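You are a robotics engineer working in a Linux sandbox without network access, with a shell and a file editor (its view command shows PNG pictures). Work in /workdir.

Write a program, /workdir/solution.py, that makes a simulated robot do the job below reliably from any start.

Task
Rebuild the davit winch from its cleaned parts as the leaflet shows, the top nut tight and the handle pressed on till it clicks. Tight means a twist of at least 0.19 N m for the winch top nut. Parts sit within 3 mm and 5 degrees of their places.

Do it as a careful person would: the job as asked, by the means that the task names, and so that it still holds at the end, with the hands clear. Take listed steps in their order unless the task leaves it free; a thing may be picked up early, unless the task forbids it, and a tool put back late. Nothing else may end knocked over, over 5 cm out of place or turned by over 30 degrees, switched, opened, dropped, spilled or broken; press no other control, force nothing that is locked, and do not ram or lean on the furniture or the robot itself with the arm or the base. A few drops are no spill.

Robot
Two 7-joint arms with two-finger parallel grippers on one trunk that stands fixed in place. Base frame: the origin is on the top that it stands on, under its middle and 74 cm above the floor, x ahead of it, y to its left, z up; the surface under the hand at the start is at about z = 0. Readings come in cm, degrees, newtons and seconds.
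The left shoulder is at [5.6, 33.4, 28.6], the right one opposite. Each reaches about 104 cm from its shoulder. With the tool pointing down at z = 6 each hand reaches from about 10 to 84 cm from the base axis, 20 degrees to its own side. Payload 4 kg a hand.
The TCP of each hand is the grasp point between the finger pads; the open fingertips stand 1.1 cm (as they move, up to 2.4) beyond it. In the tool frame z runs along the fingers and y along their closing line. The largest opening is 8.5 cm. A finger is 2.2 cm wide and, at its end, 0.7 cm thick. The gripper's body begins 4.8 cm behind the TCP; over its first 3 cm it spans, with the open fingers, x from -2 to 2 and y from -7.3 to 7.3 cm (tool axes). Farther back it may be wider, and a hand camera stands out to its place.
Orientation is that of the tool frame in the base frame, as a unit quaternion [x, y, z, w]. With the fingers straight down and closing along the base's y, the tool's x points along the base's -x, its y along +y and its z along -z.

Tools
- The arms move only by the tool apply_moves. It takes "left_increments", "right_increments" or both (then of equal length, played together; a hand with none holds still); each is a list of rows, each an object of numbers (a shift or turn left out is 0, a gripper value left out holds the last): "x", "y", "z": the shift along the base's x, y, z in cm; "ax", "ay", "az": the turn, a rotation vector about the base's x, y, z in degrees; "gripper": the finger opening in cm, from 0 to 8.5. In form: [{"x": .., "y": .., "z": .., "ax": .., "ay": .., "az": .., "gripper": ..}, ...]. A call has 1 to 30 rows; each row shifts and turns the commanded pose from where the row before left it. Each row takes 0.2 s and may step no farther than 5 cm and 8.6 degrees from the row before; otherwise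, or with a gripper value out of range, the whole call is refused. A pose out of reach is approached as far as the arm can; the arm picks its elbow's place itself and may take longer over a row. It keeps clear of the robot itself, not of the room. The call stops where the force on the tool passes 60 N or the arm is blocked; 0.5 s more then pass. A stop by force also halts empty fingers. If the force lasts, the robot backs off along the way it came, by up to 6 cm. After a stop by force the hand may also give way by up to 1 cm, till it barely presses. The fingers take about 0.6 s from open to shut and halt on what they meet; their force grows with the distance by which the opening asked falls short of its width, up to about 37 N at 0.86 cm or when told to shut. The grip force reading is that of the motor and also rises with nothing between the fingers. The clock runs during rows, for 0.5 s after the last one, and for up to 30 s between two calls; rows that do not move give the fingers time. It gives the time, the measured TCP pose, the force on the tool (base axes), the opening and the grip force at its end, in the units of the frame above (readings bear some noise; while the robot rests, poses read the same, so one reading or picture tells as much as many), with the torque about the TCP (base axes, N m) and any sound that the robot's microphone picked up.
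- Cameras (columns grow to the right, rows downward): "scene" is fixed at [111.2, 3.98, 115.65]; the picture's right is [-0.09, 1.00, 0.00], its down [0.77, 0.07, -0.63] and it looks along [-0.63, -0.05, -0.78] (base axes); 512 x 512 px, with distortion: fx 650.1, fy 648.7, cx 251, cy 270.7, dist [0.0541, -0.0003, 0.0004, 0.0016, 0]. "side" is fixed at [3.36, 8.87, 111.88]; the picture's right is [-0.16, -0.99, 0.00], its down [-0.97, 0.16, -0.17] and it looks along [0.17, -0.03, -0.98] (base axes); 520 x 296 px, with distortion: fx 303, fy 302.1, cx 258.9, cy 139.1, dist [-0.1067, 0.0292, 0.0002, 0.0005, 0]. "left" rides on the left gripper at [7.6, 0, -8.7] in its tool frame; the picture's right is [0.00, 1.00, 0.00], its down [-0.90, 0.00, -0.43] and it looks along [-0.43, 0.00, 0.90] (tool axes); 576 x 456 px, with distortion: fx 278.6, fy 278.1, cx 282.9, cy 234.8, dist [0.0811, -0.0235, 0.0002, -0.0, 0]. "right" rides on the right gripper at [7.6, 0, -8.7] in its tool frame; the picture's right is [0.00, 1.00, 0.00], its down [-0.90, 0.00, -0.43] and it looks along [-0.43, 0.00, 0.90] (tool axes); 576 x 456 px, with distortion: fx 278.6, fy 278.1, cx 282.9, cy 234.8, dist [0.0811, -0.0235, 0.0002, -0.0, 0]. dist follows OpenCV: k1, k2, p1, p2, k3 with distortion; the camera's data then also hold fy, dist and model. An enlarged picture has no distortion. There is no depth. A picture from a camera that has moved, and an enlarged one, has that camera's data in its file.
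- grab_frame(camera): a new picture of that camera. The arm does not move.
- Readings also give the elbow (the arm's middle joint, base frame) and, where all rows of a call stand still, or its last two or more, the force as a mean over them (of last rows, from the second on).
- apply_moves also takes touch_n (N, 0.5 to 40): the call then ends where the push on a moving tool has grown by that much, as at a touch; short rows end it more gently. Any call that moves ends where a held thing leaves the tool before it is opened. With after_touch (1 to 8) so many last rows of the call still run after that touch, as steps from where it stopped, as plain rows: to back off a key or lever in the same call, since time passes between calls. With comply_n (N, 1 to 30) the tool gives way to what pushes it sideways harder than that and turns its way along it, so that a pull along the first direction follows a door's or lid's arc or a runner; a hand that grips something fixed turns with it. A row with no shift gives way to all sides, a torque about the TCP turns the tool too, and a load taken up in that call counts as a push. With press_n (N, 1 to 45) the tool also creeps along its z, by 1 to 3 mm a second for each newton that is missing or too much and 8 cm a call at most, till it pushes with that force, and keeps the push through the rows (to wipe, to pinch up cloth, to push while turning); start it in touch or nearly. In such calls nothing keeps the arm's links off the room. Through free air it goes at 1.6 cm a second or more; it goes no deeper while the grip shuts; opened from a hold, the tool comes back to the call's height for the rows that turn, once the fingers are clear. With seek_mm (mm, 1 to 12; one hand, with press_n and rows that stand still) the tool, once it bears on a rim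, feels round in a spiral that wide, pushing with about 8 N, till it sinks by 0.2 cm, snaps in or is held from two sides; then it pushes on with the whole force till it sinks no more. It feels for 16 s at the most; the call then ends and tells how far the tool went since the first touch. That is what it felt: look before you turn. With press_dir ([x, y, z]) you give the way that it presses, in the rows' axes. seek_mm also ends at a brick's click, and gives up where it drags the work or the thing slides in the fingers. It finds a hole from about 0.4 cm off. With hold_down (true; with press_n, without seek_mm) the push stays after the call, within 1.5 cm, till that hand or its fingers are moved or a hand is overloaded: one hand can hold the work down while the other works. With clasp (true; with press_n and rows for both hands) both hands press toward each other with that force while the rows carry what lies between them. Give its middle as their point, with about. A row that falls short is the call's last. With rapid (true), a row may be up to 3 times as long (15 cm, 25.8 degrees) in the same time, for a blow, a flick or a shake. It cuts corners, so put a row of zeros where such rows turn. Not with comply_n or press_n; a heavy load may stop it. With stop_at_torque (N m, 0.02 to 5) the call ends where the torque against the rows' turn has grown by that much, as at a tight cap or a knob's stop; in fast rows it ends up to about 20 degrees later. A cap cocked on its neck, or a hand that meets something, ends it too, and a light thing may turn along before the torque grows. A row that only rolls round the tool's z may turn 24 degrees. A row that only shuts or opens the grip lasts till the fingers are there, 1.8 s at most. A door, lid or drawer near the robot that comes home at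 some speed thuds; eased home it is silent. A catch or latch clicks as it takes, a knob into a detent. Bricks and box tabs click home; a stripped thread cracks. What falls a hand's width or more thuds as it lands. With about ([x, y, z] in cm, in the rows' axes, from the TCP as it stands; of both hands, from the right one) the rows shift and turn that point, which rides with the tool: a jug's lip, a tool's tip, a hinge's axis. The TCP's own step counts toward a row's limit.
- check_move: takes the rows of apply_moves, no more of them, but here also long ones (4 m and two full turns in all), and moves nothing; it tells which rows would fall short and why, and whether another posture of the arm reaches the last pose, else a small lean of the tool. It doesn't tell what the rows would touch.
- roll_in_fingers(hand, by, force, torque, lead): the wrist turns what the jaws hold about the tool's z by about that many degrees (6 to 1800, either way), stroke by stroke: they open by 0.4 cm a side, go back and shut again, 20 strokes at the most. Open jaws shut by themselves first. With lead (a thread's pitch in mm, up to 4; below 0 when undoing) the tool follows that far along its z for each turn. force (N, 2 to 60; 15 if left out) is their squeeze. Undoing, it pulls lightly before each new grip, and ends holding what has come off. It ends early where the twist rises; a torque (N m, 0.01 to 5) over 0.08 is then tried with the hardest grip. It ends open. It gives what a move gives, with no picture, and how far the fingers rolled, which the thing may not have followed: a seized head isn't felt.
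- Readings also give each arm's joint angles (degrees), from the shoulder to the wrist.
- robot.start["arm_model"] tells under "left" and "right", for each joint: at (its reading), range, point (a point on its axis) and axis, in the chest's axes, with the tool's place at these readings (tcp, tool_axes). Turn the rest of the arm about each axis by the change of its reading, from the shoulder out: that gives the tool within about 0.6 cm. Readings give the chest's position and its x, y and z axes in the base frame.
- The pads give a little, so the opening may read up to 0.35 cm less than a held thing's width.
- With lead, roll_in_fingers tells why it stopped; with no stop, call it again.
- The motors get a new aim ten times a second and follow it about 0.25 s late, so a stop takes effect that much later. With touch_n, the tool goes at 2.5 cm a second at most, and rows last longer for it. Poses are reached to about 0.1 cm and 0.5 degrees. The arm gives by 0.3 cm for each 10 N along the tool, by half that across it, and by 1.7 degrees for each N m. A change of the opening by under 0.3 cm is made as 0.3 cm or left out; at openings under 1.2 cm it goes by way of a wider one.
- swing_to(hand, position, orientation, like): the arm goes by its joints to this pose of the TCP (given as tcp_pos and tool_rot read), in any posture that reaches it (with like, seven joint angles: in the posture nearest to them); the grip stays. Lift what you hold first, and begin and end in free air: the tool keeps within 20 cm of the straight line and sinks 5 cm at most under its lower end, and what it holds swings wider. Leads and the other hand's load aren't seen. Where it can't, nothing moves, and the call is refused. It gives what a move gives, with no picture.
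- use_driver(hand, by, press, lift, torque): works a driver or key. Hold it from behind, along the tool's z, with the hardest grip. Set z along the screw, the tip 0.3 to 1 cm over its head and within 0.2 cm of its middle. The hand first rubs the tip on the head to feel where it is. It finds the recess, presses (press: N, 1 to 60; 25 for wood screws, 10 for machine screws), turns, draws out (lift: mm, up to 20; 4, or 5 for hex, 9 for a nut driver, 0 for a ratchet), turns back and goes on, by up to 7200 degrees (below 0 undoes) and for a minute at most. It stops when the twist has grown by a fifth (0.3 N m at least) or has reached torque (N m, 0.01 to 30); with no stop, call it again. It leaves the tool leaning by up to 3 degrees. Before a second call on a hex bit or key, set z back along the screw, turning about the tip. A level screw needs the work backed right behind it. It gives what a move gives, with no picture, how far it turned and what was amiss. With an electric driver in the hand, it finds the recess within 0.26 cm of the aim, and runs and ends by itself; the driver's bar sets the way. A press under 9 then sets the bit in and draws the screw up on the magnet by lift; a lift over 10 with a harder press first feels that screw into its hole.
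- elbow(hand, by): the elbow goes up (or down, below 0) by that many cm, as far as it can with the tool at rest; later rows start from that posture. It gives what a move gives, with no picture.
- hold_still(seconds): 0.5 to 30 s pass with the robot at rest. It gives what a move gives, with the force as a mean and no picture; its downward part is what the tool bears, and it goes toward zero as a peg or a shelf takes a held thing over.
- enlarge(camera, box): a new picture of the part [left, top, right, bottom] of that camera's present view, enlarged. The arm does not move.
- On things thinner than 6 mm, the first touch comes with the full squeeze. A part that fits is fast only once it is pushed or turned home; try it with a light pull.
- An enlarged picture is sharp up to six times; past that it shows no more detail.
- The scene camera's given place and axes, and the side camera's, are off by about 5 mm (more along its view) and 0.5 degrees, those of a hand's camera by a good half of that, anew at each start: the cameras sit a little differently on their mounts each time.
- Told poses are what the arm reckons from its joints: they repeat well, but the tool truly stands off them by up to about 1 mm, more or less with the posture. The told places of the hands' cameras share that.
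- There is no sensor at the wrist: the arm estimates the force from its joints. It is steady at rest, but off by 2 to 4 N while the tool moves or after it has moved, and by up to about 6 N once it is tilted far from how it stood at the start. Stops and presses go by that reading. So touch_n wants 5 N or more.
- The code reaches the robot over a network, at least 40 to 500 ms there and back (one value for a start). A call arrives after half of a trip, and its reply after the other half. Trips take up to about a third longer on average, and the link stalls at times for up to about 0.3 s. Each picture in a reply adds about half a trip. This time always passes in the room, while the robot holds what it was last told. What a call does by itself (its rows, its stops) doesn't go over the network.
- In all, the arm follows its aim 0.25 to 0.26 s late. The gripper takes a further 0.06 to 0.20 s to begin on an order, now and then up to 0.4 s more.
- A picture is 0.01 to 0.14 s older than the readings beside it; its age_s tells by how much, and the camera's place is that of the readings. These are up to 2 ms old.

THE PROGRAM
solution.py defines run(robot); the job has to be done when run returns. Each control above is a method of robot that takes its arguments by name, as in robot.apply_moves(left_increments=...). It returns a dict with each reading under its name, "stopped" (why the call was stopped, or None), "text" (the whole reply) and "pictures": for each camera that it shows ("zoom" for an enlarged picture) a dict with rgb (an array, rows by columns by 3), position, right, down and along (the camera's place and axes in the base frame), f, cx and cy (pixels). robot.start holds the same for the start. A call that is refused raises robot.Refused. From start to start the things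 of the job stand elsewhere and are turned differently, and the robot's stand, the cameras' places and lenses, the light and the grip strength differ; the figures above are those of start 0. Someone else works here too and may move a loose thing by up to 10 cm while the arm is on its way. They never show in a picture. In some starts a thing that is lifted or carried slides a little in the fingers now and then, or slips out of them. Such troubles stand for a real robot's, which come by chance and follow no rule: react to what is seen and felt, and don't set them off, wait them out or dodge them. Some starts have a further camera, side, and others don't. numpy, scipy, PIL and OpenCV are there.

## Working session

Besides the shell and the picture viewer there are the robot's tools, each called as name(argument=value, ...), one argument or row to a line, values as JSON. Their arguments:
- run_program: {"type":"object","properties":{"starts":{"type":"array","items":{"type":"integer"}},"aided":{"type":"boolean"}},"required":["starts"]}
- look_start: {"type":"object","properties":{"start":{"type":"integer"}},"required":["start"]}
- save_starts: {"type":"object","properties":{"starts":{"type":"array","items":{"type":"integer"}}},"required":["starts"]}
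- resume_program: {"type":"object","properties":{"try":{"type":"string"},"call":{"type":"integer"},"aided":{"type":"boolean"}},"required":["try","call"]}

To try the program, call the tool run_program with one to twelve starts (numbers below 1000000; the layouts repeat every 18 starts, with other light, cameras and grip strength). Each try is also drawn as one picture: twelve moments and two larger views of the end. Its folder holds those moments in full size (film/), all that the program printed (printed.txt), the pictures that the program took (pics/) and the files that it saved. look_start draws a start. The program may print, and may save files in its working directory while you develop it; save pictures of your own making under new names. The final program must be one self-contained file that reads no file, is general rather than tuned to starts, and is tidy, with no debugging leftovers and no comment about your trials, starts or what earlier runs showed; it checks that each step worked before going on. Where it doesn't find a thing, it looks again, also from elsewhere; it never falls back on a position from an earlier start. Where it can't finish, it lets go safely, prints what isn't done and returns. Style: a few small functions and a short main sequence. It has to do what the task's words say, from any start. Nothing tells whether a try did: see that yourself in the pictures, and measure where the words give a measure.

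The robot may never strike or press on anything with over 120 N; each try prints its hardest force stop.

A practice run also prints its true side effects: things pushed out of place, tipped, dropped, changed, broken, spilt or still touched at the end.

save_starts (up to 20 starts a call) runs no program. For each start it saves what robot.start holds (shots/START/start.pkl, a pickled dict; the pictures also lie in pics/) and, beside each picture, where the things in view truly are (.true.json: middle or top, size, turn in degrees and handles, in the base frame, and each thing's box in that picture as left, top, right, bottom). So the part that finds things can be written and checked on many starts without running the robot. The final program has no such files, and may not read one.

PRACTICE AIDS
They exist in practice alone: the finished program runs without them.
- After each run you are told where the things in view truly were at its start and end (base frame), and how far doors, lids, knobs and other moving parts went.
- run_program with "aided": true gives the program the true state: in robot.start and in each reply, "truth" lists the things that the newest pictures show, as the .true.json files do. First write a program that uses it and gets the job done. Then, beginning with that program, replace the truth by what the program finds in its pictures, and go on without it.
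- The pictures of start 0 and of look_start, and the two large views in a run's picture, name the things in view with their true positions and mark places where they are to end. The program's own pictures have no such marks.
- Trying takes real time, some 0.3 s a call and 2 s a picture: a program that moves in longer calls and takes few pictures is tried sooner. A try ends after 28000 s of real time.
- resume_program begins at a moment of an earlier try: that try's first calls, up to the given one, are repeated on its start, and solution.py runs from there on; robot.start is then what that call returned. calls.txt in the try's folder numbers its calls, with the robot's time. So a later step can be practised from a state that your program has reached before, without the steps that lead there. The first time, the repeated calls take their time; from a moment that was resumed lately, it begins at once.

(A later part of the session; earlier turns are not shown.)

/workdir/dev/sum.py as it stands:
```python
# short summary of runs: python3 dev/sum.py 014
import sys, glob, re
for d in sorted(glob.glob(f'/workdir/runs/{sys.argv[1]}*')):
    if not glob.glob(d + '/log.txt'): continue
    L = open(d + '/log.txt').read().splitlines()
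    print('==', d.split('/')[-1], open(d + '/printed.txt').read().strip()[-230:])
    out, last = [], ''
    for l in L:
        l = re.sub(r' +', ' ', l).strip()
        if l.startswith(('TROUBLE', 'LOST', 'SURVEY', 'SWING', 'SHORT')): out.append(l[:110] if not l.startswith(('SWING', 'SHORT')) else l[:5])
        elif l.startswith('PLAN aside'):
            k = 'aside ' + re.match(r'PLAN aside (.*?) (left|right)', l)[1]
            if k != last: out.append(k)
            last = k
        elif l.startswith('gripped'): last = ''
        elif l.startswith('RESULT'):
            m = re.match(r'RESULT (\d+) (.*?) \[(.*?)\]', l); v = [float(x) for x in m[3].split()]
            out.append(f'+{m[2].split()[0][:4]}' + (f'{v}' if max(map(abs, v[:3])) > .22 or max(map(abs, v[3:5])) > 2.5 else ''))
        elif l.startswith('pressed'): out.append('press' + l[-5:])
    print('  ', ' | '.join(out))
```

run_program(
  starts=[54,56,57,59,62,66],
  aided=true,
)

```text
start 54: the program ran to its end; ended at 1460 s after 607 calls; force stops 0; side effects: none; picture: runs/023_start54/film.png
truly, at the start (base frame, cm): large winch gear middle [25.6, 5.4, 1.9], turned -90.0 degrees; small winch gear middle [35.0, 21.1, 1.9], turned 118.0 degrees; small winch gear middle [15.6, 21.4, 0.7], turned 147.0 degrees; small winch gear middle [22.8, 28.5, 1.9], turned 144.0 degrees; gear carrier middle [44.1, 7.9, 2.2], turned -78.0 degrees; winch pawl middle [45.1, -1.4, 1.9], turned -6.0 degrees; winch pawl middle [30.0, 28.1, 1.7], turned -146.0 degrees; winch pawl middle [23.6, 17.9, 1.9], turned 79.0 degrees; roller bearing middle [46.6, 18.6, 2.5], turned -19.0 degrees; bearing spacer middle [33.3, 27.1, 2.0], turned -143.0 degrees; roller bearing middle [46.5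, 25.1, 2.5], turned -15.0 degrees; winch drum middle [43.1, -27.6, 6.4], turned -90.0 degrees; winch top plate middle [45.6, -40.6, 2.3], turned -90.0 degrees; winch top nut middle [36.0, -40.6, 1.8], turned 14.0 degrees; winch handle middle [25.6, -31.1, 4.9], turned -90.0 degrees; winch pedestal middle [35.6, -8.6, 9.1], turned -90.0 degrees
truly, at the end (base frame, cm): large winch gear middle [35.6, -8.6, 3.9], turned -135.0 degrees; small winch gear middle [38.9, -8.6, 3.9], turned 138.0 degrees; small winch gear middle [34.0, -11.4, 3.9], turned 33.0 degrees; small winch gear middle [33.9, -5.8, 3.9], turned 40.0 degrees; gear carrier middle [35.5, -8.6, 5.6], turned -90.0 degrees; winch pawl middle [32.3, -8.5, 5.8], turned -90.0 degrees; winch pawl middle [37.2, -11.5, 5.8], turned 30.0 degrees; winch pawl middle [37.3, -5.8, 5.8], turned 151.0 degrees; roller bearing middle [35.6, -8.6, 12.0], turned -22.0 degrees; bearing spacer middle [35.6, -8.6, 9.9], turned -137.0 degrees; roller bearing middle [35.6, -8.5, 7.8], turned -15.0 degrees; winch drum middle [35.6, -8.5, 8.4], turned -91.0 degrees; winch top plate middle [35.6, -8.6, 13.9], turned -91.0 degrees; winch top nut middle [35.6, -8.6, 14.7], turned -30.0 degrees; winch handle middle [35.6, -16.1, 19.2], turned -90.0 degrees
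The winch is rebuilt: the top nut is tight and the handle has clicked.

start 56: the program ran to its end; ended at 1534 s after 649 calls; force stops 0; side effects: none; picture: runs/023_start56/film.png
truly, at the start (base frame, cm): large winch gear middle [15.9, -16.4, 0.7], turned 39.0 degrees; small winch gear middle [23.6, 25.5, 1.9], turned 117.0 degrees; small winch gear middle [16.8, 9.0, 0.7], turned -91.0 degrees; small winch gear middle [32.3, 27.9, 1.9], turned 131.0 degrees; gear carrier middle [44.1, 7.9, 2.2], turned -78.0 degrees; winch pawl middle [45.8, -6.6, 1.9], turned -112.0 degrees; winch pawl middle [27.4, 13.1, 1.7], turned 155.0 degrees; winch pawl middle [15.9, 23.3, 0.7], turned 147.0 degrees; roller bearing middle [39.5, 18.9, 2.5], turned -35.0 degrees; bearing spacer middle [48.9, 19.8, 2.0], turned -80.0 degrees; roller bearing middle [41.4, 25.5, 2.5], turned 155.0 degrees; winch drum middle [43.1, -27.6, 6.4], turned -90.0 degrees; winch top plate middle [45.6, -40.6, 2.3], turned -90.0 degrees; winch top nut middle [37.1, -42.4, 1.8], turned -100.0 degrees; winch handle middle [25.6, -31.1, 4.9], turned -90.0 degrees; winch pedestal middle [35.6, -8.6, 9.1], turned -90.0 degrees
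truly, at the end (base frame, cm): large winch gear middle [35.6, -8.6, 3.9], turned 168.0 degrees; small winch gear middle [38.8, -8.6, 3.9], turned 138.0 degrees; small winch gear middle [34.0, -11.4, 3.9], turned 11.0 degrees; small winch gear middle [34.0, -5.8, 3.9], turned 41.0 degrees; gear carrier middle [35.6, -8.6, 5.6], turned -90.0 degrees; winch pawl middle [32.3, -8.5, 5.8], turned -89.0 degrees; winch pawl middle [37.3, -5.8, 5.8], turned 150.0 degrees; winch pawl middle [37.2, -11.5, 5.8], turned 30.0 degrees; roller bearing middle [35.6, -8.6, 12.0], turned -32.0 degrees; bearing spacer middle [35.6, -8.6, 9.9], turned -72.0 degrees; roller bearing middle [35.6, -8.6, 7.8], turned 155.0 degrees; winch drum middle [35.6, -8.5, 8.4], turned -92.0 degrees; winch top plate middle [35.6, -8.6, 13.9], turned -90.0 degrees; winch top nut middle [35.6, -8.6, 14.7], turned -156.0 degrees; winch handle middle [35.6, -16.1, 19.2], turned -90.0 degrees
The winch is rebuilt: the top nut is tight and the handle has clicked.

start 57: the program ran to its end; ended at 1145 s after 478 calls; force stops 0; side effects: none; picture: runs/023_start57/film.png
truly, at the start (base frame, cm): large winch gear middle [25.6, 15.4, 1.9], turned -90.0 degrees; small winch gear middle [21.1, 26.9, 1.9], turned -164.0 degrees; small winch gear middle [30.9, 38.2, 1.9], turned -150.0 degrees; small winch gear middle [20.9, 36.2, 1.9], turned 44.0 degrees; gear carrier middle [44.1, 17.9, 2.2], turned -78.0 degrees; winch pawl middle [47.5, 4.8, 1.9], turned 15.0 degrees; winch pawl middle [17.0, 21.4, 0.7], turned -118.0 degrees; winch pawl middle [30.6, 34.6, 1.9], turned -7.0 degrees; roller bearing middle [42.1, 31.4, 2.5], turned 16.0 degrees; bearing spacer middle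 [48.8, 37.7, 2.0], turned 168.0 degrees; roller bearing middle [42.8, 38.1, 2.5], turned -67.0 degrees; winch drum middle [43.1, -17.6, 6.4], turned -90.0 degrees; winch top plate middle [45.6, -30.6, 2.3], turned -90.0 degrees; winch top nut middle [37.1, -30.6, 1.8], turned -90.0 degrees; winch handle middle [25.6, -21.1, 4.9], turned -90.0 degrees; winch pedestal middle [35.6, 1.4, 9.1], turned -90.0 degrees
truly, at the end (base frame, cm): large winch gear middle [35.6, 1.4, 3.9], turned 139.0 degrees; small winch gear middle [38.9, 1.4, 3.9], turned -154.0 degrees; small winch gear middle [34.0, 4.3, 3.9], turned 63.0 degrees; small winch gear middle [33.9, -1.4, 3.9], turned -57.0 degrees; gear carrier middle [35.6, 1.4, 5.6], turned -90.0 degrees; winch pawl middle [37.3, 4.2, 5.8], turned 151.0 degrees; roller bearing middle [35.6, 1.4, 7.8], turned 13.0 degrees; bearing spacer middle [35.6, 1.4, 9.9], turned -165.0 degrees; roller bearing middle [35.6, 1.4, 12.0], turned -53.0 degrees; winch drum middle [35.6, 1.5, 8.4], turned -93.0 degrees; winch top plate middle [35.6, 1.4, 13.9], turned -90.0 degrees; winch top nut middle [35.6, 1.4, 14.7], turned -138.0 degrees; winch handle middle [35.6, -6.1, 19.2], turned -90.0 degrees
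truly, parts that move: watermaker pressure knob turns from 0 (shut) to 180 (open) degrees: 0 at the start, 0 to 0 on the way, 0 at the end
The winch is rebuilt: the top nut is tight and the handle has clicked.

start 59: the program ran to its end; ended at 1606 s after 584 calls; force stops 0; side effects: none; picture: runs/023_start59/film.png
truly, at the start (base frame, cm): large winch gear middle [10.2, -10.0, 0.7], turned 77.0 degrees; small winch gear middle [11.2, 26.0, 0.7], turned -37.0 degrees; small winch gear middle [27.5, 27.0, 1.9], turned 94.0 degrees; small winch gear middle [23.1, 26.8, 1.9], turned -149.0 degrees; gear carrier middle [37.8, 8.0, 2.2], turned 107.0 degrees; winch pawl middle [28.7, 6.2, 1.9], turned -20.0 degrees; winch pawl middle [15.1, 21.0, 1.9], turned -93.0 degrees; winch pawl middle [15.5, 0.2, 1.9], turned -86.0 degrees; roller bearing middle [40.3, 19.5, 2.5], turned -11.0 degrees; bearing spacer middle [33.6, 21.2, 2.0], turned -173.0 degrees; roller bearing middle [50.9, 17.0, 1.3], turned 3.0 degrees; winch drum middle [38.7, -25.7, 6.4], turned -5.0 degrees; winch top plate middle [40.6, -40.6, 2.3], turned -90.0 degrees; winch top nut middle [30.5, -35.6, 1.8], turned -59.0 degrees; winch handle middle [20.6, -31.1, 4.9], turned -90.0 degrees; winch pedestal middle [30.6, -8.6, 9.1], turned -90.0 degrees
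truly, at the end (base frame, cm): large winch gear middle [30.6, -8.6, 3.9], turned -135.0 degrees; small winch gear middle [29.0, -11.4, 3.9], turned -79.0 degrees; small winch gear middle [29.0, -5.8, 3.9], turned -4.0 degrees; small winch gear middle [33.8, -8.6, 3.9], turned -154.0 degrees; gear carrier middle [30.6, -8.6, 5.6], turned -90.0 degrees; winch pawl middle [32.3, -5.8, 5.8], turned 152.0 degrees; winch pawl middle [27.3, -8.6, 5.8], turned -90.0 degrees; roller bearing middle [30.6, -8.6, 7.8], turned -8.0 degrees; bearing spacer middle [30.6, -8.6, 9.9], turned -172.0 degrees; roller bearing middle [30.6, -8.6, 12.0], turned -1.0 degrees; winch drum middle [30.6, -8.6, 8.4], turned -6.0 degrees; winch top plate middle [30.6, -8.6, 13.9], turned -90.0 degrees; winch top nut middle [30.6, -8.6, 14.7], turned -113.0 degrees; winch handle middle [30.5, -16.1, 19.2], turned -90.0 degrees; watermaker pressure knob middle [54.9, -81.0, 39.0], turned to 0.0 degrees (shut 0.0, open 180.0)
truly, parts that move: watermaker pressure knob turns from 0 (shut) to 180 (open) degrees: 0 at the start, 0 to 0 on the way, 0 at the end
The winch is rebuilt: the top nut is tight and the handle has clicked.

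start 62: the program ran to its end; ended at 1237 s after 641 calls; force stops 0; side effects: none; picture: runs/023_start62/film.png
truly, at the start (base frame, cm): large winch gear middle [25.6, 15.4, 1.9], turned -90.0 degrees; small winch gear middle [24.3, 29.4, 1.9], turned -108.0 degrees; small winch gear middle [31.3, 26.9, 1.9], turned 121.0 degrees; small winch gear middle [28.4, 33.2, 1.9], turned -67.0 degrees; gear carrier middle [42.4, 16.6, 2.2], turned 83.0 degrees; winch pawl middle [48.7, 6.5, 1.9], turned 102.0 degrees; winch pawl middle [31.5, 37.4, 1.9], turned -152.0 degrees; winch pawl middle [-1.0, 32.5, 0.7], turned 21.0 degrees; roller bearing middle [55.4, 33.6, 1.3], turned -53.0 degrees; bearing spacer middle [42.5, 24.9, 2.0], turned -171.0 degrees; roller bearing middle [42.6, 37.4, 2.5], turned -125.0 degrees; winch drum middle [42.7, -15.8, 6.4], turned 85.0 degrees; winch top plate middle [45.6, -30.6, 2.3], turned -90.0 degrees; winch top nut middle [54.9, -28.9, 0.6], turned -143.0 degrees; winch handle middle [25.6, -21.1, 4.9], turned -90.0 degrees; winch pedestal middle [35.6, 1.4, 9.1], turned -90.0 degrees
truly, at the end (base frame, cm): large winch gear middle [35.6, 1.4, 3.9], turned -149.0 degrees; small winch gear middle [38.8, 1.4, 3.9], turned -87.0 degrees; small winch gear middle [34.0, -1.4, 3.9], turned 123.0 degrees; small winch gear middle [34.0, 4.2, 3.9], turned -161.0 degrees; gear carrier middle [35.6, 1.3, 5.6], turned 30.0 degrees; winch pawl middle [32.3, 1.5, 5.8], turned -90.0 degrees; winch pawl middle [37.3, 4.2, 5.8], turned 150.0 degrees; winch pawl middle [-1.0, 32.5, 0.7], turned 21.0 degrees; roller bearing middle [33.6, 31.4, 2.5], turned -53.0 degrees; bearing spacer middle [42.5, 24.9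, 2.0], turned -171.0 degrees; roller bearing middle [42.6, 37.4, 2.5], turned -125.0 degrees; winch drum middle [42.7, -15.8, 6.4], turned 85.0 degrees; winch top plate middle [45.6, -30.6, 2.3], turned -90.0 degrees; winch handle middle [25.6, -21.1, 4.9], turned -90.0 degrees
Stopped: the pawl could not be fitted. Not fitted: pawl, bearing, spacer, bearing, drum, top plate, top nut, handle.

start 66: the program ran to its end; ended at 1348 s after 531 calls; force stops 0; side effects: none; picture: runs/023_start66/film.png
truly, at the start (base frame, cm): large winch gear middle [16.1, 2.3, 0.7], turned -32.0 degrees; small winch gear middle [28.6, 37.6, 1.9], turned -171.0 degrees; small winch gear middle [21.3, 34.2, 1.9], turned 177.0 degrees; small winch gear middle [20.1, 29.5, 1.9], turned 0.0 degrees; gear carrier middle [44.1, 17.9, 2.2], turned -78.0 degrees; winch pawl middle [33.7, 16.2, 1.9], turned -20.0 degrees; winch pawl middle [20.0, 24.9, 1.9], turned 90.0 degrees; winch pawl middle [37.1, 10.7, 1.7], turned -82.0 degrees; roller bearing middle [45.7, 30.0, 2.5], turned -114.0 degrees; bearing spacer middle [44.7, 39.2, 2.2], turned -15.0 degrees; roller bearing middle [55.4, 36.8, 1.3], turned -44.0 degrees; winch drum middle [43.1, -17.6, 6.4], turned -90.0 degrees; winch top plate middle [45.6, -30.6, 2.3], turned -90.0 degrees; winch top nut middle [39.1, -40.7, 0.6], turned 76.0 degrees; winch handle middle [25.6, -21.1, 4.9], turned -90.0 degrees; winch pedestal middle [35.6, 1.4, 9.1], turned -90.0 degrees
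truly, at the end (base frame, cm): large winch gear middle [35.6, 1.4, 3.9], turned -149.0 degrees; small winch gear middle [34.0, 4.2, 3.9], turned 41.0 degrees; gear carrier middle [35.6, 1.4, 5.6], turned 30.0 degrees; winch pawl middle [32.3, 1.5, 5.8], turned -89.0 degrees; winch pawl middle [37.2, -1.5, 5.8], turned 31.0 degrees; roller bearing middle [35.6, 1.4, 7.8], turned -113.0 degrees; bearing spacer middle [35.6, 1.4, 9.9], turned 15.0 degrees; roller bearing middle [35.6, 1.4, 12.0], turned -45.0 degrees; winch drum middle [35.7, 1.4, 8.4], turned -88.0 degrees; winch top plate middle [35.6, 1.4, 13.9], turned -90.0 degrees; winch top nut middle [35.6, 1.4, 14.7], turned 27.0 degrees; winch handle middle [35.6, -6.1, 19.2], turned -90.0 degrees; watermaker pressure knob middle [59.8, -71.0, 39.0], turned to 0.0 degrees (shut 0.0, open 180.0)
truly, parts that move: watermaker pressure knob turns from 0 (shut) to 180 (open) degrees: 0 at the start, 0 to 0 on the way, 0 at the end; watermaker seacock turns from 0 (shut) to 90 (open) degrees: -0 at the start, -0 to -0 on the way, -0 at the end
The winch is rebuilt: the top nut is tight and the handle has clicked.
```

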